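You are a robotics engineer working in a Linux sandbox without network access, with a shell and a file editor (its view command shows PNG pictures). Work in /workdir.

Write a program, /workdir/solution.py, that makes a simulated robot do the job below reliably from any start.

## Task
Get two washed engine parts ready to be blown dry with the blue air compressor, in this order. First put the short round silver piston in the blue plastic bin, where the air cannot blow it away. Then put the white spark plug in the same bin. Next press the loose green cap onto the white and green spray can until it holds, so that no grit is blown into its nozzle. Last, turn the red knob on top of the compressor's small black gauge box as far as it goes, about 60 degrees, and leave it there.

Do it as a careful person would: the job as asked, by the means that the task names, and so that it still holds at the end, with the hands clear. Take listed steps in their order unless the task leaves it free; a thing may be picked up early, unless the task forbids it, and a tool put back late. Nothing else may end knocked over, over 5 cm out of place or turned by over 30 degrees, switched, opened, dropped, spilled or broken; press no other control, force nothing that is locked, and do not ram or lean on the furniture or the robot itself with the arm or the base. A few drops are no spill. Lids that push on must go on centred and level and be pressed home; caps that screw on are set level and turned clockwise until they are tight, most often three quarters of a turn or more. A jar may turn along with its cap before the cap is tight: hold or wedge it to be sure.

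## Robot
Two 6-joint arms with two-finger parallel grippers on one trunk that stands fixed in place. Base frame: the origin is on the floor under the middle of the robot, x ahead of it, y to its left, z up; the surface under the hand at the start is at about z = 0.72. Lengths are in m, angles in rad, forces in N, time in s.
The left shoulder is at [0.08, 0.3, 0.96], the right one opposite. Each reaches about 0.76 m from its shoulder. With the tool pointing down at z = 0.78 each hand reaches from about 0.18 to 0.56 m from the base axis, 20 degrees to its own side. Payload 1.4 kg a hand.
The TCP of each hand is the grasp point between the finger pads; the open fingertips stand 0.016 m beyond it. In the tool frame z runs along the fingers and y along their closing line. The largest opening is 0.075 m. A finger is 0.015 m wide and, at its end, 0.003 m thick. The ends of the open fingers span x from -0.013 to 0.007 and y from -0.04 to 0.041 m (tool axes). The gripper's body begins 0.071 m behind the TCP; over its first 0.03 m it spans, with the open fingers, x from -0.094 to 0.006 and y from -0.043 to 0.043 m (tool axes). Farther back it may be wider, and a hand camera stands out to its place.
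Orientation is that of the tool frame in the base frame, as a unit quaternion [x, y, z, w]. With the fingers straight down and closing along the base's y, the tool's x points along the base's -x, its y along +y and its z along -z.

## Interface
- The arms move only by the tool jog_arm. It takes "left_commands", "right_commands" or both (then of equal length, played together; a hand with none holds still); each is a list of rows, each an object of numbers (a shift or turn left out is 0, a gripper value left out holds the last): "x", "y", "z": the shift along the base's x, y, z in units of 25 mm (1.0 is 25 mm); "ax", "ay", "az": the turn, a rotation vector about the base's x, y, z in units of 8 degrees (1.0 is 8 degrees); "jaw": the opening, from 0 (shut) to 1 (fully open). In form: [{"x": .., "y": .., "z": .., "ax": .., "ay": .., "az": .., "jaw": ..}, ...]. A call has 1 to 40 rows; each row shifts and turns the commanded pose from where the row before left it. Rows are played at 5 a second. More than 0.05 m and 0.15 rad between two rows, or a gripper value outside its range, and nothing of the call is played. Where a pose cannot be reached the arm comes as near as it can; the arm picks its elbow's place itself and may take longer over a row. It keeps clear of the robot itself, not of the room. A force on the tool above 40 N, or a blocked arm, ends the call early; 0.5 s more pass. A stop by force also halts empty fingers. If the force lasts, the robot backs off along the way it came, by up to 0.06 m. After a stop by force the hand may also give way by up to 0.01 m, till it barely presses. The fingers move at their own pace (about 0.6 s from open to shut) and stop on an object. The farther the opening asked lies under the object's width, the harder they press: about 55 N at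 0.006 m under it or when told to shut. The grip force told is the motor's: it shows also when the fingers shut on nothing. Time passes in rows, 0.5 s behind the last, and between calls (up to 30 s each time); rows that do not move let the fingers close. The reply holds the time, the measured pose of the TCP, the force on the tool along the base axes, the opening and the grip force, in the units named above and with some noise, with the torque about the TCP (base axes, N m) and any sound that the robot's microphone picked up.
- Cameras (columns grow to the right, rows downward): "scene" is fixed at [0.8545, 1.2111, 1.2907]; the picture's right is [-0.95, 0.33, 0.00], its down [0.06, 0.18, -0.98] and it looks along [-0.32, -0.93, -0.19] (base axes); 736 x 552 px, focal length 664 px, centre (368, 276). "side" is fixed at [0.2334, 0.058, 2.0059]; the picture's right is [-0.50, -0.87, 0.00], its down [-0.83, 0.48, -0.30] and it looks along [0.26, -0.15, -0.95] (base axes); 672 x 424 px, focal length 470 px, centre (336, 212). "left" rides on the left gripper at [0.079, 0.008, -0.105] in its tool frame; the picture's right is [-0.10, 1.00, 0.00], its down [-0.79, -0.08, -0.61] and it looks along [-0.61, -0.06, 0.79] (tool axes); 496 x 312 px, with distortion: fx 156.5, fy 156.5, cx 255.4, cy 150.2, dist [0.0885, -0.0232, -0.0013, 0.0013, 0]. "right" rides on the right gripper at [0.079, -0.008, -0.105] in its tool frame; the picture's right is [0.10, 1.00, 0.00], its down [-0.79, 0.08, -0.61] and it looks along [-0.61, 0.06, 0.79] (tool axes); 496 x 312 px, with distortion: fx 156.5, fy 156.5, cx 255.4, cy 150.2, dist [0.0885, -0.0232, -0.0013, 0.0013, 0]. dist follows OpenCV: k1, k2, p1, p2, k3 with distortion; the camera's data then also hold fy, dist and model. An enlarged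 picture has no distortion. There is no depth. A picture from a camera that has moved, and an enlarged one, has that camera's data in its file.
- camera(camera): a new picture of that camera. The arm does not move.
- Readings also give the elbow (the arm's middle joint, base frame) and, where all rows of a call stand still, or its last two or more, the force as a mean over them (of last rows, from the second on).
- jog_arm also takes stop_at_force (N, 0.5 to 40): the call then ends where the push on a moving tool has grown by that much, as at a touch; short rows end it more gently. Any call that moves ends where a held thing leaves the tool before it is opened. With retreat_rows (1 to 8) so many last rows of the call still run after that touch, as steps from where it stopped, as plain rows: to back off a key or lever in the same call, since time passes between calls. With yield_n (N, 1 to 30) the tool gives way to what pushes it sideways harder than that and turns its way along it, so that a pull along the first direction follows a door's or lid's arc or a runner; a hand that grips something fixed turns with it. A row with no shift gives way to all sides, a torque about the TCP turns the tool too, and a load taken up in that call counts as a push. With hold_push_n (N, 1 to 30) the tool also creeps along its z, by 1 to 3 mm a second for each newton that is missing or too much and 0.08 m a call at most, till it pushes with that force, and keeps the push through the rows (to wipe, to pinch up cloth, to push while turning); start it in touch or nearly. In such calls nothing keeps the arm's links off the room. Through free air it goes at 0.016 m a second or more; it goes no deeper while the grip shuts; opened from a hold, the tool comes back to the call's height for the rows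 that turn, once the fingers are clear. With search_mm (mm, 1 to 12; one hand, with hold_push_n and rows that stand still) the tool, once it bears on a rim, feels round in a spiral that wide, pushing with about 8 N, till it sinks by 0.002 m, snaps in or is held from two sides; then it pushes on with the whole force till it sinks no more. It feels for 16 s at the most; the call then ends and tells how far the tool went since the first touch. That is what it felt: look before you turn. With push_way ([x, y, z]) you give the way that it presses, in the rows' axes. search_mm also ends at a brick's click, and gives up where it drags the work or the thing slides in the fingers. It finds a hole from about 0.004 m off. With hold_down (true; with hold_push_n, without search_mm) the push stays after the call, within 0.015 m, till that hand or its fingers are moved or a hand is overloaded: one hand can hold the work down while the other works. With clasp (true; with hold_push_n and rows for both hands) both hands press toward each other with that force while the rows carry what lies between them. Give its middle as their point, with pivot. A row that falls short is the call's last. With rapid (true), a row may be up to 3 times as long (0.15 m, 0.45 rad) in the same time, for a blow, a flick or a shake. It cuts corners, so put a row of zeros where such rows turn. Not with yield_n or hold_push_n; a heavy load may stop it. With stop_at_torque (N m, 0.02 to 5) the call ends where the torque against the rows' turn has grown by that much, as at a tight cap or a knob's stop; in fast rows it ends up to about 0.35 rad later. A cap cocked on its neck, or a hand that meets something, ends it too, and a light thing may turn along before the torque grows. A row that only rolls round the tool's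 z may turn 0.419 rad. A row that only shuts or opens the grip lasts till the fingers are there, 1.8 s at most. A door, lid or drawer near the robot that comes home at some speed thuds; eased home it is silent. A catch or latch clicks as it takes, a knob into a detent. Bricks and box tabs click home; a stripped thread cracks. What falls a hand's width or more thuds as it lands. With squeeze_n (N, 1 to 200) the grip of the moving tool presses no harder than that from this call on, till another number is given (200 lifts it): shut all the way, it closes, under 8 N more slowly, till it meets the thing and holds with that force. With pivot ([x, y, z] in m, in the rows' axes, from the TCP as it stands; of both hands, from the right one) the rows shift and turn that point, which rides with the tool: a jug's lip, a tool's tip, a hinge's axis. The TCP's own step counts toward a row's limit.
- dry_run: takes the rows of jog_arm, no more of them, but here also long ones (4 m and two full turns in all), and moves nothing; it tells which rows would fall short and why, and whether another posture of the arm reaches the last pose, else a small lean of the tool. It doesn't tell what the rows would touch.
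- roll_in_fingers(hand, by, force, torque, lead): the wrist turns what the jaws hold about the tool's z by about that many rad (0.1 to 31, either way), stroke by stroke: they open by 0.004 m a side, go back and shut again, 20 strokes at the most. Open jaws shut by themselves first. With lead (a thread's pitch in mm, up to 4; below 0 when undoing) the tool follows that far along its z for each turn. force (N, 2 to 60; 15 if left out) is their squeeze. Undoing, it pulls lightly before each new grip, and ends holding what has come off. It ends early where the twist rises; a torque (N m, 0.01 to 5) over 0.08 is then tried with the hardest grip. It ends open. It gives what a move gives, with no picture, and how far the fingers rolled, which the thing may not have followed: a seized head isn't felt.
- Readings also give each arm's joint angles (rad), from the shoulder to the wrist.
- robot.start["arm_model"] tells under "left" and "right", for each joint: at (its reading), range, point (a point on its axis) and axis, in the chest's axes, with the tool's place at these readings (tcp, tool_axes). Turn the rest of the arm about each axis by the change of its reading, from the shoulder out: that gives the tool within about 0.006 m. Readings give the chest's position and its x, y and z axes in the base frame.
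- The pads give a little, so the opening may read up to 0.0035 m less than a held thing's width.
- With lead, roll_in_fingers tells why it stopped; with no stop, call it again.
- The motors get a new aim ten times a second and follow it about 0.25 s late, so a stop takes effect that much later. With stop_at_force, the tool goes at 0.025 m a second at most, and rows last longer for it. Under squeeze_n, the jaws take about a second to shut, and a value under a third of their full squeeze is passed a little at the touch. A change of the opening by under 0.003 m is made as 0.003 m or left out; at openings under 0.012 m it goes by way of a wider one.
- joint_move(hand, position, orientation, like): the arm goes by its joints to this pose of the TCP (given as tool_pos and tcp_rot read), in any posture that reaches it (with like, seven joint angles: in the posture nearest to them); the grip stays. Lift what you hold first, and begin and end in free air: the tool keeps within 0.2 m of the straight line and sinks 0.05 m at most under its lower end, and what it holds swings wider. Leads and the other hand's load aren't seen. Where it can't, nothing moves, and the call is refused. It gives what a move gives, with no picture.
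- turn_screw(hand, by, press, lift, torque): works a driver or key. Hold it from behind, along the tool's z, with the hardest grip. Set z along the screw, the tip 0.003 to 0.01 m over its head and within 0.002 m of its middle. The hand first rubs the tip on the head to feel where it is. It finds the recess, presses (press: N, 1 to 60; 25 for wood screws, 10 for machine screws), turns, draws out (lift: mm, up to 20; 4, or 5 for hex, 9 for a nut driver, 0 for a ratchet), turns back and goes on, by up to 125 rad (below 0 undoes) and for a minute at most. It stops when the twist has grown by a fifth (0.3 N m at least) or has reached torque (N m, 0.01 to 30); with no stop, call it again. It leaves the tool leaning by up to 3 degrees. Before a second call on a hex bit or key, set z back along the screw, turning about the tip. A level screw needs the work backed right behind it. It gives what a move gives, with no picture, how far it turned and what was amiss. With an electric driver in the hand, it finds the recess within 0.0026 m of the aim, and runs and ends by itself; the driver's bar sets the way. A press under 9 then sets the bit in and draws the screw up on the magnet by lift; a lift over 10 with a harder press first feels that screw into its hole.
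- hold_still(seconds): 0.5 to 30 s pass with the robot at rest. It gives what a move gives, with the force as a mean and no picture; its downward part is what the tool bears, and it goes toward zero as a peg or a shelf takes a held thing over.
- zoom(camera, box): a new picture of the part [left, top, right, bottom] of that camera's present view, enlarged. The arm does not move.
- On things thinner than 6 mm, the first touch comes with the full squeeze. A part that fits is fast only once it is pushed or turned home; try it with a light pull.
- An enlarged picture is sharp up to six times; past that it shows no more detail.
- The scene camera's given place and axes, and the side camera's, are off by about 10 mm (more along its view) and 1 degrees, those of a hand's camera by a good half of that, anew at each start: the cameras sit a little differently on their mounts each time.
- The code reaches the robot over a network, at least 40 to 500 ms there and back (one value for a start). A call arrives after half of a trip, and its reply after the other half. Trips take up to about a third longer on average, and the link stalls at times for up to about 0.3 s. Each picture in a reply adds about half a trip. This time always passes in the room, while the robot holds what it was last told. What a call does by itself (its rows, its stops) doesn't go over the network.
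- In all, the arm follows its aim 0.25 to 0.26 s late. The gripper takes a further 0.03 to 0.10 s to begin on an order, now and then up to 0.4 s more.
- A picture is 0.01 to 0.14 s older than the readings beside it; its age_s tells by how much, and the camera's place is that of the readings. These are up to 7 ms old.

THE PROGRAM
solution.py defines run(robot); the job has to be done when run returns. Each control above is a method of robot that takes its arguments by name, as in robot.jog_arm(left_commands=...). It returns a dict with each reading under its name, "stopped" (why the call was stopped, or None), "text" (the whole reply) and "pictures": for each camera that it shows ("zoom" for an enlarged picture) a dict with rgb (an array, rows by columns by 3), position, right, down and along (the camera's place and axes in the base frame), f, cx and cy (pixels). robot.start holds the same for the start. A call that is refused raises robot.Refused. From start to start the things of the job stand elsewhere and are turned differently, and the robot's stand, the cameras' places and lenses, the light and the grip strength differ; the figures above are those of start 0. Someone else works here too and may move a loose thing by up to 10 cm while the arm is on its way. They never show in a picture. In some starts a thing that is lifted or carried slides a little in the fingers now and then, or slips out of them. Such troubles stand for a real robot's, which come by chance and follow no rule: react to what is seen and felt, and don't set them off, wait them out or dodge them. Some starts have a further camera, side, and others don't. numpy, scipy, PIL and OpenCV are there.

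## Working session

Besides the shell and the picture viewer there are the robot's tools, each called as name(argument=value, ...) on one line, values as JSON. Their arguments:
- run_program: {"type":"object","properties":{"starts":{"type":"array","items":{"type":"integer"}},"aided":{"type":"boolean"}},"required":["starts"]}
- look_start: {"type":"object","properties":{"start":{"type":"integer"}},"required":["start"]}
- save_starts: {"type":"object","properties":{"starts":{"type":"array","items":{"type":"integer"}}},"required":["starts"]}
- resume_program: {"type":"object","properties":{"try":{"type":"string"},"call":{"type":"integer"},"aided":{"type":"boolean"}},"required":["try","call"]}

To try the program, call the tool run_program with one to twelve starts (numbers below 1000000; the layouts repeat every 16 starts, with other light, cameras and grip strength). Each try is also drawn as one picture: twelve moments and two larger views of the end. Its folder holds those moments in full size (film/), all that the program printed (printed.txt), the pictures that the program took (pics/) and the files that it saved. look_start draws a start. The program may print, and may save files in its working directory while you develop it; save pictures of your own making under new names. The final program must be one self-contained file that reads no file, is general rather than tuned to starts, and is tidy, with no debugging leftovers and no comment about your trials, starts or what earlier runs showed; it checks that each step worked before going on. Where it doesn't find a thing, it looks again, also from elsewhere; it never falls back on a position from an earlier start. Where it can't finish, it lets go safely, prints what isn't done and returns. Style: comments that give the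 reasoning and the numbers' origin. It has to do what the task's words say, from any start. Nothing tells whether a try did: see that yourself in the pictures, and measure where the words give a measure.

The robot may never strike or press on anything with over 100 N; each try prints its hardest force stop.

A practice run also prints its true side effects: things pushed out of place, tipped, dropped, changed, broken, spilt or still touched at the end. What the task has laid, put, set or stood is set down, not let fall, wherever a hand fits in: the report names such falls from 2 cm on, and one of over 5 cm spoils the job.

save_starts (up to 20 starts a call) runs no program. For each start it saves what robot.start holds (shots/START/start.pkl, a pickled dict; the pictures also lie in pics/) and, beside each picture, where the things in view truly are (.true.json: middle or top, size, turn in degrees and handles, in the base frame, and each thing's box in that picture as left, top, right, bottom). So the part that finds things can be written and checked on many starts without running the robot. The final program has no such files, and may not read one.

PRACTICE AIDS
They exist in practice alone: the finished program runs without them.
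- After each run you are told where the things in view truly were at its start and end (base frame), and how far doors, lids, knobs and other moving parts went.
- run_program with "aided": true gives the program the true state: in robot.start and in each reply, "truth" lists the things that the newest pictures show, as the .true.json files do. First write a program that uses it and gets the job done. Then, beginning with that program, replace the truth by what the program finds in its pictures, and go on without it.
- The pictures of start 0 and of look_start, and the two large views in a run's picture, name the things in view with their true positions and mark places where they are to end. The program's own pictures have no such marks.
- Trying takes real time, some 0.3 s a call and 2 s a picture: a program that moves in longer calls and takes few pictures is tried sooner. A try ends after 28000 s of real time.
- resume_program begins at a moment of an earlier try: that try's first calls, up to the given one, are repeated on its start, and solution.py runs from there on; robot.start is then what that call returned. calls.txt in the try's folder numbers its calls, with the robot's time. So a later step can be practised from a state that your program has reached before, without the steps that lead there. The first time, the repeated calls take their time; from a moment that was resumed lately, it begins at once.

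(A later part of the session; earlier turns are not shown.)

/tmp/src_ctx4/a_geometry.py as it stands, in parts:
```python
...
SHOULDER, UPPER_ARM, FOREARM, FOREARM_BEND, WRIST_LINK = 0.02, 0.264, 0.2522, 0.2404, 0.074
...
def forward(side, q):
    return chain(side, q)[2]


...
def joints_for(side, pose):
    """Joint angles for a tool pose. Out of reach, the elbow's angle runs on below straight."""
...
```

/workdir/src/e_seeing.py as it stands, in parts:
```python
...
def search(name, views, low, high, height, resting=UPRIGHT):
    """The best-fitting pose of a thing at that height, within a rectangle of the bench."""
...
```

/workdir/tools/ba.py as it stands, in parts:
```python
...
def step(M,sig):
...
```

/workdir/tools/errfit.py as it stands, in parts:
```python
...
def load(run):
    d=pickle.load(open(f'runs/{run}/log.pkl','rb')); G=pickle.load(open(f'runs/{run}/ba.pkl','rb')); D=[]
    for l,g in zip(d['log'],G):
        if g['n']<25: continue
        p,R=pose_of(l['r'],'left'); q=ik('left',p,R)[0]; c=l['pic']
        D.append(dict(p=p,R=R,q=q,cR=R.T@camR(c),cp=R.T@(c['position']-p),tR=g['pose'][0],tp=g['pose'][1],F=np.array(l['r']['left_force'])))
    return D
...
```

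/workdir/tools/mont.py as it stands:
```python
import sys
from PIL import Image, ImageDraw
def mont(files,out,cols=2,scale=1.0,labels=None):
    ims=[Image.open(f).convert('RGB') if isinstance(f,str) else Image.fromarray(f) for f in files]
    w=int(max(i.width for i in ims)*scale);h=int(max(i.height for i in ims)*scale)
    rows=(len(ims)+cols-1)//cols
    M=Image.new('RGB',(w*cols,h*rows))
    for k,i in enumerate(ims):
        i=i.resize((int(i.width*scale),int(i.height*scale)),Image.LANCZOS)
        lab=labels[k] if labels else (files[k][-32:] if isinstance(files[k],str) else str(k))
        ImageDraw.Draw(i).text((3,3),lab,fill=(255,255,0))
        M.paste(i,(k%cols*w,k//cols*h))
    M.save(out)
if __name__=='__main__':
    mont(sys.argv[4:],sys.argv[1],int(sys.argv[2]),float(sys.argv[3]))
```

View /tmp/k.png

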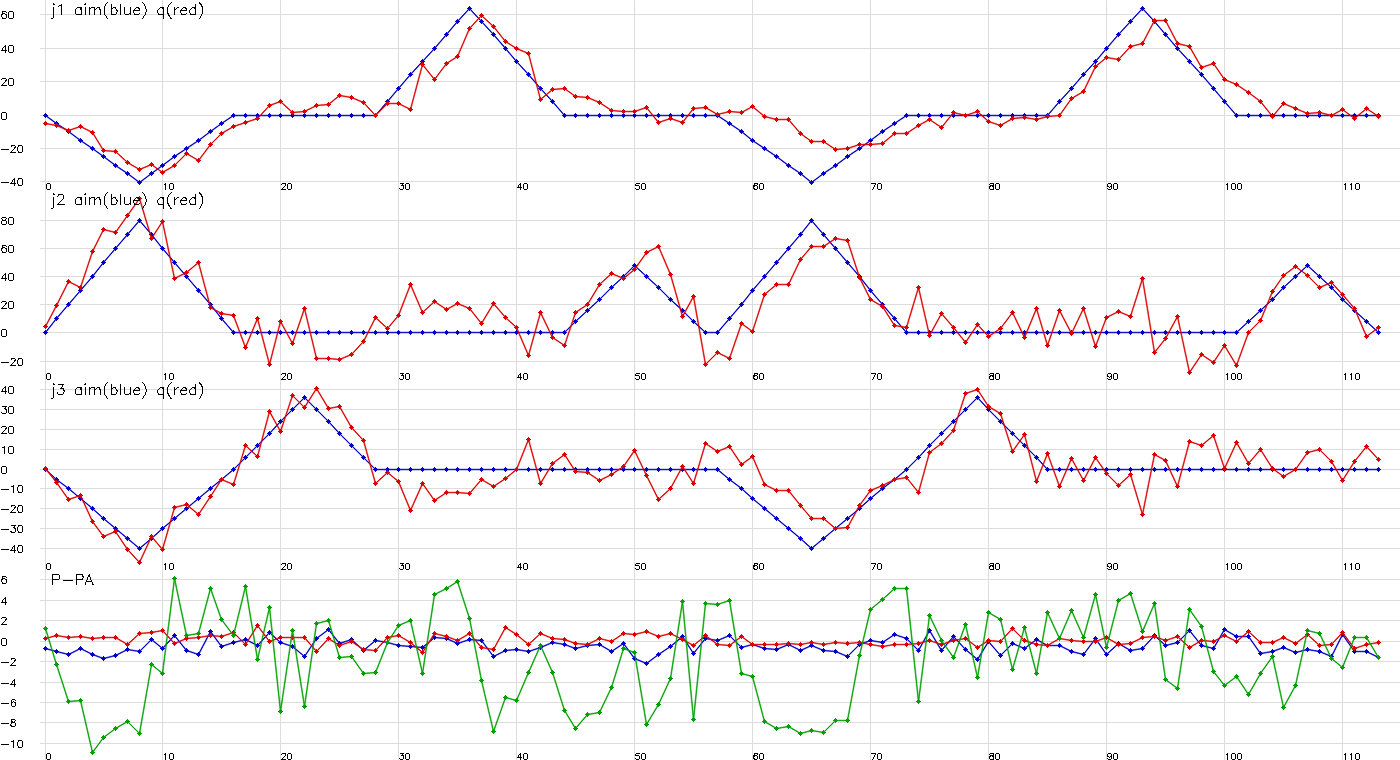

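```bash
cd /workdir/tools && cat > tmp1.py <<'E'
from lib import *
O=pickle.load(open('/workdir/runs/024_start6/q.pkl','rb'))['out']
A,Q=[np.array([o[k] for o in O]) for k in('aim','q')]; P,R=forward('left',A); qt=Rotation.from_matrix(R).as_quat()
def playop(x,w):
    y=[x[0]]
    for v in x[1:]: y.append(np.clip(y[-1],v-w,v+w))
    return np.array(y)
for name,sl in(('jm',slice(57,None)),('dith',slice(0,57))):
  for dp in(0,.0005,.001,.002):
    o=''
    for dq in(0,.001,.002,.005):
        T=joints_for('left',(np.round(P/dp)*dp if dp else P,Rotation.from_quat(np.round(qt/dq)*dq if dq else qt).as_matrix()))
        o+='%6.1f'%((playop(T[sl,2],.005)-Q[sl,2]).std()*1e3)
    print(name,dp,o)
print([(round(o['read'][0][0],4),np.round(Rotation.from_matrix(o['read'][1]).as_quat(),4)[[1,3]]) for o in O[73:80]])
import re
J=np.array([json.loads(re.search(r'left_joint angles: (.*)',o['text']).group(1)) for o in O])[:,[1,3,4]]
print('joint reading - q: mean',((J-Q[:,1:4]).mean(0)*1e3).round(1),'std',((J-Q[:,1:4]).std(0)*1e3).round(1)); print(((J-A[:,1:4])[73:100].T*1e3).round()); print(((Q-A)[73:100,1:4].T*1e3).round())
E
python tmp1.py
```

```text
jm 0   13.0  13.4  13.8  17.6
jm 0.0005   13.9  14.4  14.0  17.6
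jm 0.001   14.6  15.3  15.2  20.1
jm 0.002   16.3  17.2  15.8  22.1
dith 0   14.7  14.2  14.9  24.1
dith 0.0005   14.5  14.3  15.2  24.3
dith 0.001   16.1  16.2  16.9  26.1
dith 0.002   15.7  15.9  15.9  26.6
[(np.float64(0.6427), array([0.9471, 0.317 ])), (np.float64(0.6402), array([0.951, 0.305])), (np.float64(0.6409), array([0.9493, 0.3101])), (np.float64(0.6376), array([0.9516, 0.3029])), (np.float64(0.6376), array([0.9525, 0.3002])), (np.float64(0.635), array([0.9534, 0.2971])), (np.float64(0.6327), array([0.9559, 0.289 ]))]
joint reading - q: mean [-0.5  0.6 -0.1] std [2.5 5.1 3.4]
[[-10.  -5.  -5.  -5.  -3.  -2.  -3.  -3.  -3.  -2.  -3.   0.  -3.  -6. -11.  -6.  -7.  -5. -11. -16. -20.   2.   8.   2.   5.   9.  16.]
 [  1.  27.   3.   8.  11.  -6.  15.  -6.  -4.  11.   1.  11.  -6.  10.   8.  11.  -1.  10.  10.  15.  36. -17.  -3.  11. -20. -24. -24.]
 [ -2. -15.  -7.  -1.  -9.   8.  -3.   3.   9.  -8.   2.  -8.   7.  -4.  -0.  -0.  -0.  -0.  -4.  -4. -20.  10.   3.  -7.   8.  17.  19.]]
[[-11.  -6.  -2.  -8.   1.  -0.   2.  -4.  -6.  -2.  -1.  -3.  -1.  -8.  -6. -10.  -3.  -5. -15. -15. -21.   0.   8.   2.   9.   5.  15.]
 [  4.  32.  -2.  14.   4.  -7.   6.  -2.   3.  14.  -3.  17.  -9.  16.  -1.  17. -10.  11.  15.  12.  38. -14.  -4.  12. -28. -15. -21.]
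 [ -4. -18.  -4.  -5.  -4.   8.   4.   2.   4.  -9.   5. -12.   8.  -9.   5.  -6.   6.  -2.  -8.  -3. -23.   7.   4.  -9.  14.  12.  17.]]
```

```bash
cd /workdir/tools && export OMP_NUM_THREADS=1 && cat > sur.py <<'E'
from lib import *
# replay logged aims through play + jitter-free model: residual statistics against the bend
def data():
    for f in sorted(glob.glob('/workdir/runs/02[12]_*/log.pkl')):
        d=pickle.load(open(f,'rb'))
        for p in d['plays']:
            if p['side']=='left' and p['want'] is not None and p['call']>3 and p['tag'][:5] not in('press',) and np.allclose(p['aims'][-1],p['aim']):
                e=forward('left',p['q'])[0]-forward('left',p['want'])[0]; step=forward('left',p['want'])[0]-forward('left',p['q0'])[0]
                yield p['q'][2]-FOREARM_BEND,len(p['aims']),e[2]*1e3,step[2]*1e3,np.linalg.norm(e[:2])*1e3,(p['q']-p['want'])[2]*1e3
D=np.array(list(data()))
for lo,hi in((0,.3),(.3,.4),(.4,.55),(.55,.8),(.8,1.2),(1.2,3)):
    o='bend %.2f-%.2f'%(lo,hi)
    for a,b in((1,1),(2,5),(6,50)):
        S=D[(D[:,0]>=lo)&(D[:,0]<hi)&(D[:,1]>=a)&(D[:,1]<=b)]
        if len(S)>2: o+=' | rows %d-%d n%3d ez %4.1f+-%4.1f xy %3.1f el %2.0f'%(a,b,len(S),S[:,2].mean(),S[:,2].std(),np.median(S[:,4]),S[:,5].std())+(' over %.2f'%((S[:,2]@S[:,3])/(S[:,3]@S[:,3])) if b==1 else '')
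    print(o)
E
python sur.py
```

```text
bend 0.00-0.30 | rows 1-1 n 31 ez -0.2+-10.2 xy 2.8 el 26 over 0.31 | rows 2-5 n 11 ez  2.9+- 8.5 xy 3.9 el 15
bend 0.30-0.40 | rows 1-1 n 44 ez  0.7+- 9.4 xy 2.3 el 21 over 0.36 | rows 2-5 n 13 ez -5.0+-15.0 xy 2.5 el 28 | rows 6-50 n 11 ez -0.1+- 3.6 xy 1.4 el 15
bend 0.40-0.55 | rows 1-1 n  9 ez -1.2+- 6.6 xy 1.6 el 18 over 0.40 | rows 2-5 n  3 ez  8.6+-11.6 xy 2.7 el  9 | rows 6-50 n 54 ez  1.5+- 9.8 xy 1.9 el 17
bend 0.55-0.80 | rows 1-1 n  6 ez -2.1+- 3.6 xy 1.7 el 12 over -0.60 | rows 2-5 n  9 ez  0.3+- 4.9 xy 1.7 el  5 | rows 6-50 n 48 ez -0.9+- 3.6 xy 2.1 el 12
bend 0.80-1.20 | rows 1-1 n 24 ez  0.9+- 3.8 xy 1.3 el  6 over -0.19 | rows 2-5 n 20 ez  0.8+- 4.5 xy 1.4 el  5 | rows 6-50 n 94 ez  0.1+- 3.9 xy 1.7 el  8
bend 1.20-3.00 | rows 1-1 n 79 ez -0.1+- 2.0 xy 1.4 el  4 over -0.28 | rows 2-5 n 33 ez -2.0+- 3.5 xy 1.6 el  5 | rows 6-50 n 57 ez  0.3+- 2.5 xy 1.8 el  8
```

```bash
cd /workdir; ls; cat mk.sh; wc -l src/*.py; cat src/a_geometry.py
```

```text
__pycache__
exp
mk.sh
pics
runs
shots
solution.py
src
start0
tools
view
#!/bin/bash
# mk.sh dev|final
cd /workdir
if [ "$1" = final ]; then cat src/[a-y]_*.py > solution.py; else cat src/[a-y]_*.py exp/dev.py exp/devjob.py > solution.py; fi
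python -m py_compile solution.py && wc -l solution.py
  258 src/a_geometry.py
  199 src/b_calibration.py
  158 src/c_planning.py
  151 src/d_arm.py
  270 src/e_seeing.py
  205 src/f_transfer.py
  410 src/g_job.py
   37 src/kin0.py
 1688 total
from types import SimpleNamespace

import cv2
import numpy as np
from scipy import ndimage
from scipy.linalg import block_diag
from scipy.optimize import least_squares
from scipy.spatial.transform import Rotation

X, Y, Z = np.eye(3)
BENCH = 0.72  # height of the bench top, from the task


# ---------------------------------------------------------------- geometry
# A pose is a pair (position, rotation matrix); most functions take stacks of them.

def unit(v):
    return v / np.maximum(np.linalg.norm(v, axis=-1, keepdims=True), 1e-12)


def rot(vector):
    return Rotation.from_rotvec(vector).as_matrix()


def rotvec(matrix):
    return Rotation.from_matrix(matrix).as_rotvec()


def about(axis, angle):
    """Rotation(s) about the coordinate axis 0, 1 or 2."""
    angle = np.asarray(angle, float)
    i, j = (axis + 1) % 3, (axis + 2) % 3
    R = np.zeros(angle.shape + (3, 3))
    R[..., axis, axis] = 1
    R[..., i, i] = R[..., j, j] = np.cos(angle)
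    R[..., j, i] = np.sin(angle)
    R[..., i, j] = -R[..., j, i]
    return R


def apply(R, v):
    return (R @ np.asarray(v)[..., None])[..., 0]


def compose(a, b):
    return a[0] + apply(a[1], b[0]), a[1] @ b[1]


def inverse(a):
    R = np.swapaxes(a[1], -1, -2)
    return -apply(R, a[0]), R


def attitude(heading, lean, bank=0.0):
    """The tool pointing down, swung forward by lean, banked, then turned to a heading."""
    return about(2, heading) @ about(0, bank) @ about(1, np.pi - np.asarray(lean))


def length(*parts):
    return np.sqrt(sum(p * p for p in parts))


def outside(*excess):
    """Signed distance from a shape, given by how far a point exceeds each of its extents."""
    return length(*[np.maximum(e, 0) for e in excess]) + np.minimum(np.maximum.reduce(excess), 0)


def from_box(P, centre, half, rounding=0.0):
    return outside(*[np.abs(P[..., i] - centre[i]) - (half[i] - rounding) for i in range(3)]) - rounding


def from_cylinder(P, radius, low, high, axis=2, rounding=0.0):
    return outside(length(P[..., axis - 1], P[..., axis - 2]) - (radius - rounding),
                   np.abs(P[..., axis] - (low + high) / 2) - ((high - low) / 2 - rounding)) - rounding


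# ---------------------------------------------------------------- the arm
# Link sizes as in robot.start["arm_model"]. Joints: base yaw, shoulder, elbow, wrist pitch,
# wrist swing, roll; the three pitch angles add up to the tool's angle from straight up.

BASE = {'left': np.array([0.06, 0.3, 0.96]), 'right': np.array([0.06, -0.3, 0.96])}
SHOULDER, UPPER_ARM, FOREARM, FOREARM_BEND, WRIST_LINK = 0.02, 0.264, 0.2522, 0.2404, 0.074
WRIST = np.array([-0.044, 0, -0.1663])  # where the last two axes meet, in the tool frame
# The joint ranges less 0.15 rad for the joints' offsets. The elbow stays 0.3 rad short of
# straight, where it would no longer follow a pose smoothly.
Q_LOW = np.array([-1.4, -1.41, FOREARM_BEND + 0.3, -1.41, -1.41, -1.95])
Q_HIGH = np.array([1.4, 1.95, 2.95, 1.41, 1.41, 1.95])


def chain(side, q):
    """Elbow, wrist pitch joint and tool pose at the joint angles q."""
    yaw, upper = q[..., 0], q[..., 1]
    fore, pitch = upper + q[..., 2] - FOREARM_BEND, upper + q[..., 2] + q[..., 3]
    out = np.stack([np.cos(yaw), np.sin(yaw), 0 * yaw], -1)

    def link(size, angle):
        return size * (np.sin(angle)[..., None] * out + np.cos(angle)[..., None] * Z)

    elbow = BASE[side] + SHOULDER * out + link(UPPER_ARM, upper)
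    wrist = elbow + link(FOREARM, fore)
    R = about(2, yaw) @ about(1, pitch) @ about(0, q[..., 4]) @ about(2, q[..., 5])
    return elbow, wrist, (wrist + link(WRIST_LINK, pitch) - R @ WRIST, R)


def forward(side, q):
    return chain(side, q)[2]


def jacobian(side, q, point=(0, 0, 0)):
    """How a point of the tool shifts (three rows) and the tool turns (three more) with each joint."""
    position, R = forward(side, np.r_[[q], q + 1e-5 * np.eye(6)])
    position = position + R @ point
    return np.c_[position[1:] - position[0], rotvec(R[1:] @ R[0].T)].T / 1e-5


def joints_for(side, pose):
    """Joint angles for a tool pose. Out of reach, the elbow's angle runs on below straight."""
    w = pose[0] + pose[1] @ WRIST - BASE[side]
    yaw = np.arctan2(w[..., 1], w[..., 0])
    M = about(2, -yaw) @ pose[1]
    pitch = np.arctan2(M[..., 0, 2], M[..., 2, 2]) % (2 * np.pi)
    out = np.hypot(w[..., 0], w[..., 1]) - SHOULDER - WRIST_LINK * np.sin(pitch)
    up = w[..., 2] - WRIST_LINK * np.cos(pitch)
    cosine = (out ** 2 + up ** 2 - UPPER_ARM ** 2 - FOREARM ** 2) / (2 * UPPER_ARM * FOREARM)
    bend = np.arccos(np.clip(cosine, -1, 1))
    upper = np.arctan2(out, up) - np.arctan2(FOREARM * np.sin(bend), UPPER_ARM + FOREARM * np.cos(bend))
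    elbow = bend + FOREARM_BEND
    return np.stack([yaw, upper, elbow - 3 * np.maximum(cosine - 1, 0), pitch - upper - elbow,
                     -np.arcsin(np.clip(M[..., 1, 2], -1, 1)), np.arctan2(M[..., 1, 0], M[..., 1, 1])], -1)


def beyond_range(q, margin=0.0):
    return (np.maximum(Q_LOW + margin - q, 0) + np.maximum(q - Q_HIGH + margin, 0)).sum(-1)


def beads(corners, radius, spacing=0.009):
    """Spheres (x, y, z, radius) strung along a line through the corners."""
    corners = np.array(corners, float)
    runs = [np.linspace(a, b, int(np.ceil(np.linalg.norm(b - a) / spacing)), endpoint=False)
            for a, b in zip(corners, corners[1:])]
    points = np.concatenate(runs + [corners[-1:]])
    return np.c_[points, np.full(len(points), radius)]


def hand_parts(side, opening):
    """Both fingers, the body and the camera as spheres in the tool frame, measured in pictures."""
    parts = []
    for s in (-1, 1):
        def at(x, thickness, z):
            return x, s * (opening / 2 + thickness), z
        # A finger is a right triangle that thickens from 3 mm at its tip to 28 mm at its base.
        parts.append(np.r_[
            beads([at(.006, .026, -.068), at(.006, .026, -.056), at(.006, .009, -.02), at(.006, .0015, .014),
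                   at(-.006, .0015, .014), at(-.05, .012, -.036), at(-.096, .026, -.057),
                   at(-.096, .026, -.068), at(.006, .026, -.068)], .002),
            beads([at(.006, .002, -.056), at(.006, .002, .005)], .002),
            beads([at(-.096, .002, -.057), at(-.05, .002, -.036), at(-.014, .002, .005)], .002)])
    parts.append(np.r_[beads([(-.002, -.034, -.079), (-.002, .034, -.079), (-.086, .034, -.079),
                              (-.086, -.034, -.079), (-.002, -.034, -.079)], .009, .014),    # rail plate
                       beads([(-.044, 0, -.09), (-.044, 0, -.19)], .03, .02),                # motors
                       beads([(-.08, 0, -.1)], .018)])
    y = 0.008 if side == 'left' else -0.008
    parts.append(np.r_[beads([(-.01, y, -.125), (.07, y, -.125)], .006), beads([(.088, y, -.123)], .018)])
    return parts


FINGERS = 2 * len(hand_parts('left', 0)[0])  # so many of the hand's spheres are the fingers'


def arm_spheres(side, q, carried):
    """Centres and radii of spheres round the arm's links and those carried in the tool frame."""
    elbow, wrist, (p, R) = chain(side, q)
    centres = [wrist + (elbow - wrist) * t for t in np.linspace(0, 1, 7)]
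    centres += [BASE[side] + (elbow - BASE[side]) * t for t in (0.5, 0.75)]
    # The wrist's swing motor stands out at right angles to the tool and does not roll with it.
    swing_axis = R @ about(2, -q[..., 5]) @ X
    centres += [p + R @ WRIST - swing_axis * d for d in (0.04, 0.065)]
    centres = np.stack(centres, -2)
    hand = p[..., None, :] + carried[:, :3] @ np.swapaxes(R, -1, -2)
    return np.concatenate([hand, centres], -2), np.r_[carried[:, 3], np.full(centres.shape[-2], 0.042)]


# ---------------------------------------------------------------- the things
# Sizes are measured in enlarged pictures. The frames of the piston, the plug and the cap lie in
# their middles, with z along their axes (toward the crown, the thread and the top); those of the
# can and the bin lie in the middle of their feet, with the bin's low end at its -y. The
# compressor's frame is in the middle of its knob, with y toward the tank's wheeled end.

ROUND = {'piston': (0.030, 0.0235), 'plug': (0.008, 0.035), 'cap': (0.0324, 0.023)}  # radius, half length
CAN_R, CAN_H, CAN_SEAT = 0.0328, 0.1615, 0.131
BIN_HALF, BIN_H, BIN_SILL, BIN_FLOOR = (0.0725, 0.1175), 0.125, 0.065, 0.004
UPRIGHT, LYING, UPSIDE_DOWN = about(1, np.array([0, 0.5, 1]) * np.pi)


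def below_middle(name, R):
    """How far a round thing, turned like this, reaches down from its middle."""
    radius, half = ROUND[name]
    steep = np.minimum(np.abs(R[..., 2, 2]), 1)
    return half * steep + radius * np.sqrt(1 - steep ** 2)


def body_spheres(name):
    """A round thing as spheres in its own frame."""
    radius, half = ROUND[name]
    if name == 'plug':  # only its hexagon is as thick as the full radius
        return np.r_[beads([(0, 0, -0.03), (0, 0, 0.03)], 0.006), [(0, 0, 0.008, radius)]]
    return np.concatenate([beads(about(2, np.arange(20) * np.pi / 10) @ (radius - 0.004, 0, z), 0.004)
                           for z in (0.004 - half, 0, half - 0.004)])


def placed(pose, spheres):
    return np.c_[pose[0] + spheres[:, :3] @ pose[1].T, spheres[:, 3]]


def from_bin(P):
    x, y, z = np.abs(P[..., 0]), P[..., 1], P[..., 2]
    side = outside(np.abs(x - 0.0712) - 0.003, np.abs(y) - BIN_HALF[1], z - BIN_H)
    back = outside(x - BIN_HALF[0], np.abs(y - 0.1115) - 0.006, z - BIN_H)  # with its stacking lip
    sill = outside(x - BIN_HALF[0], np.abs(y + 0.1155) - 0.003, z - BIN_SILL)
    posts = outside(np.abs(x - 0.0655) - 0.007, np.abs(y + 0.1155) - 0.002, z - BIN_H)
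    return np.minimum.reduce([side, back, sill, posts])


def from_compressor(P):
    return np.minimum.reduce([
        from_box(P, (.004, .004, -.056), (.037, .037, .044), .006),               # gauge box
        from_cylinder(P - (0, .004, -.05), .024, -.053, 0, 0),                    # gauge
        from_box(P, (.008, -.18, 0), (.085, .11, .085), .015),                    # motor
        from_cylinder(P - (.008, 0, -.195), .119, -.42, .069, 1, .055),           # tank
        from_cylinder(P - (.008, -.017, -.336), .073, -.137, .137, 0, .008)])     # wheels


def from_can(P):
    return np.minimum.reduce([from_cylinder(P, CAN_R, 0, 0.128), from_cylinder(P, 0.028, 0.1, 0.147, 2, 0.016),
                              from_cylinder(P, 0.009, 0.1, CAN_H)])


# For each thing: the signed distance from it, and the corners of a box that holds it.
SHAPES = {
    **{name: (lambda P, r=r, h=h: from_cylinder(P, r, -h, h), (-r, -r, -h), (r, r, h)) for name, (r, h) in ROUND.items()},
    'can': (from_can, (-.033, -.033, 0), (.033, .033, .162)),
    'bin': (from_bin, (-.075, -.119, 0), (.075, .119, .125)),
    'knob': (lambda P: from_cylinder(P, 0.014, -0.013, 0.013), (-.014, -.014, -.013), (.014, .014, .013)),
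    'compressor': (from_compressor, (-.13, -.42, -.41), (.146, .07, .085)),
    # The plate that carries the arms, in the base frame.
    'stand': (lambda P: from_box(P, (0, 0, .87), (.175, .43, .025)), (-.175, -.43, .845), (.175, .43, .895)),
    'beyond': (lambda P: -P[..., 0], (0, -2, 0), (1, 2, 2)),
}


def from_thing(name, pose, P, within=np.inf):
    """Distances of points from a thing; those beyond `within` are only bounded from below."""
    distance, low, high = SHAPES[name]
    local = (P - pose[0]) @ pose[1]
    result = np.maximum(low - local, local - high).max(-1)
    near = result < within
    result[near] = distance(local[near])
    return result
```

```bash
cd /workdir; cat src/d_arm.py
```

```text
# ---------------------------------------------------------------- driving an arm

OPEN = 0.075
# By friction each joint stays this far behind its command (rad), as measured in small steps.
PLAY = np.array([0.005, 0.015, 0.005, 0.006, 0.007, 0.007])
STIFFNESS = np.array([80, 80, 80, 10, 10, 10])  # N m/rad, from the readings' lag under a known push


class Slipped(Failed):
    """The held thing has left the fingers."""


class Arm:
    def __init__(self, robot, side):
        self.robot, self.side, self.cal = robot, side, Calibration(side)
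        self.other, self.sounds = None, []
        self.margin = 0.025          # how far the hand may be from where it is thought to be
        self.load, self.least_width = None, 0.0  # spheres round a held thing; the least opening that holds it
        self.take(robot.start)
        self.mount = compose(inverse(self.read), View(robot.start['pictures'][side]).pose)
        self.aim = self.q            # the command, in joint angles
        self.slack = np.zeros(6)     # where each joint stands in its play, from -1 to 1
        self.opening = self.width    # the opening that was asked for

    def take(self, reply):
        side = self.side
        self.read = np.array(reply[side + '_tool_pos']), Rotation.from_quat(reply[side + '_tcp_rot']).as_matrix()
        self.q = joints_for(side, self.read)
        self.width, self.force = reply[side + '_width'], np.array(reply[side + '_force'])
        self.reply = reply
        self.sounds.append(str(reply.get('heard')))

    @property
    def pose(self):
        return self.cal.tool(self.q)

    def play(self, aims, rest=0, jaw=None, **options):
        """One call: a row to each aim, then some still rows. Tells why it stopped early, or None."""
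        position, R = forward(self.side, np.r_[[self.aim], np.reshape(aims, (-1, 6))])
        rows = []
        for shift, turn in zip(np.diff(position, axis=0), R[1:] @ np.swapaxes(R[:-1], 1, 2)):
            turn = rotvec(turn)
            parts = int(max(np.linalg.norm(shift) / 0.048, np.linalg.norm(turn) / 0.145)) + 1  # a row's limits
            step = np.r_[shift / 0.025, np.degrees(turn) / 8] / parts
            rows += [dict(zip(('x', 'y', 'z', 'ax', 'ay', 'az'), map(float, step))) for _ in range(parts)]
        rows += [{'x': 0.0} for _ in range(rest)]
        if jaw is not None:
            self.opening = jaw
            rows[0]['jaw'] = float(np.clip(jaw / OPEN, 0, 1))
        self.take(self.robot.jog_arm(**{self.side + '_commands': rows}, **options))
        stopped = self.reply['stopped']
        if stopped:
            self.aim, self.slack = self.q, np.zeros(6)
        elif len(aims):
            self.aim = aims[-1]
        if self.load is not None and (self.width < self.least_width or 'left the tool' in (stopped or '')):
            self.load = None
            raise Slipped('it slipped out of the fingers')
        return stopped

    def run(self, path, **options):
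        """Goes along joint readings, one a row, leading each joint by its play."""
        aims, aim, before = [], self.aim, self.q
        for q in path:
            # A joint that has next to nothing to do is not thrown right across its play.
            slack = np.clip(self.slack + (q - before) / 0.002, -1, 1)
            aim = aim + (q - before) + PLAY * (slack - self.slack)
            self.slack, before = slack, q
            aims.append(aim)
        stopped = self.play(aims, **options)
        if not stopped:  # a joint that went too far now stands within its play
            self.slack = np.clip(self.slack + (path[-1] - self.q) / PLAY, -1, 1)
        return stopped

    def settle(self, q, within):
        """Corrects by the readings till the hand is where it is wanted, but leans on nothing."""
        position, R = forward(self.side, q)
        weights, spent = np.r_[1, 1, 1, [0.1] * 3], np.zeros(3)  # a turn counts as at 0.1 m from the TCP
        for i in range(8):  # at full stretch the arm scatters, so ever less has to do
            off = weights * np.r_[position - self.read[0], rotvec(R @ self.read[1].T)]
            if np.linalg.norm(off) < within + 0.0004 * i or np.linalg.norm(spent) > 0.025:
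                break
            # The joints with the least play do most of it.
            J = weights[:, None] * jacobian(self.side, self.q)
            step = np.linalg.solve(J.T @ J + np.diag(6 * PLAY) ** 2, J.T @ off)
            before = self.read[0]
            if self.run([self.q + step]):
                break
            spent += J[:3] @ step - (self.read[0] - before)
        if np.linalg.norm(spent) > 0.025 and np.linalg.norm(position - self.read[0]) > 0.008:
            self.ease()
            raise Blocked('the %s hand has met something' % self.side)

    def ease(self):
        """Takes back what the command lies beyond the joints' play, so that the hand presses on nothing."""
        lead = np.clip(self.aim - self.q, -PLAY, PLAY)
        self.slack = lead / PLAY
        self.play([self.q + lead], rest=1)

    def follow(self, path, space=None, within=0.004, pace=0.03):
        """Drives along a path: slower, and with more corrections, the nearer the obstacles are.

        With within = None the end is not corrected, as befits a move that ends in a touch."""
        path = np.clip(path, np.minimum(Q_LOW - 0.1, self.q), np.maximum(Q_HIGH + 0.1, self.q))
        path = resampled(path, 3 * len(path) - 2)
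        room = np.full(len(path), Space.AMPLE) if space is None else space.gaps(path)[..., :-1, :].min((1, 2))
        steps = travel(path)
        ahead = np.cumsum(steps[::-1])[::-1]  # the last rows are short, since soft joints overshoot
        stride = np.clip(np.minimum(0.7 * (room[1:] - 0.003), 0.6 * ahead), 0.006, pace)
        turn = np.abs(np.diff(path, axis=0)[:, [0, 3, 4, 5]]).sum(1) + np.abs(np.diff(path[:, 1] + path[:, 2]))
        marks = np.r_[0, np.cumsum(np.maximum(steps / stride, turn / 0.11) + 1e-6)]
        rows = resampled(np.c_[path, room], int(np.ceil(marks[-1])) + 1, marks)[1:]
        while len(rows):
            # The hand is set right before it goes into a tight place, and after every few rows in it.
            tight = np.r_[rows[:30, 6] < 0.018, True]
            count = min(4 * tight[0], len(rows))
            count += np.argmax(tight[count:])
            stopped = self.run(rows[:count, :6])
            if stopped:
                raise Blocked('the %s arm was stopped: %s' % (self.side, stopped))
            if count < len(rows) and rows[count, 6] < 0.018:
                self.settle(rows[count - 1, :6], 0.003)
            rows = rows[count:]
        if within is not None:
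            self.settle(path[-1], within)

    def line(self, pose):
        """Joint readings along the straight line from here to a pose."""
        (a, A), t = self.pose, np.linspace(0, 1, 8)[:, None]
        return self.cal.readings_for((a + (pose[0] - a) * t, rot(rotvec(pose[1] @ A.T) * t) @ A))

    def look(self, box=None):
        if box is None:
            picture = self.robot.camera(camera=self.side)['pictures'][self.side]
        else:
            picture = self.robot.zoom(camera=self.side, box=[int(b) for b in box])['pictures']['zoom']
        view = View(picture)
        view.q, view.mount, view.width = self.q, compose(inverse(self.read), view.pose), self.width
        view.load = [] if self.load is None else [self.load]
        return self.cal.place(view)

    def look_at(self, point, size):
        """A whole picture, and one enlarged to show so far round a point."""
        self.play([], rest=1)
        whole = self.look()
        span = np.abs(whole.project(point + size * np.r_[whole.pose[1].T, -whole.pose[1].T]) - whole.project(point)).max()
        half = whole.size / 2 * np.clip(2 * span / whole.size[1], 1 / 6, 1 / 2)
        middle = np.clip(whole.project(point), half, whole.size - half)
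        return [whole, self.look(np.r_[middle - half, middle + half])]
```

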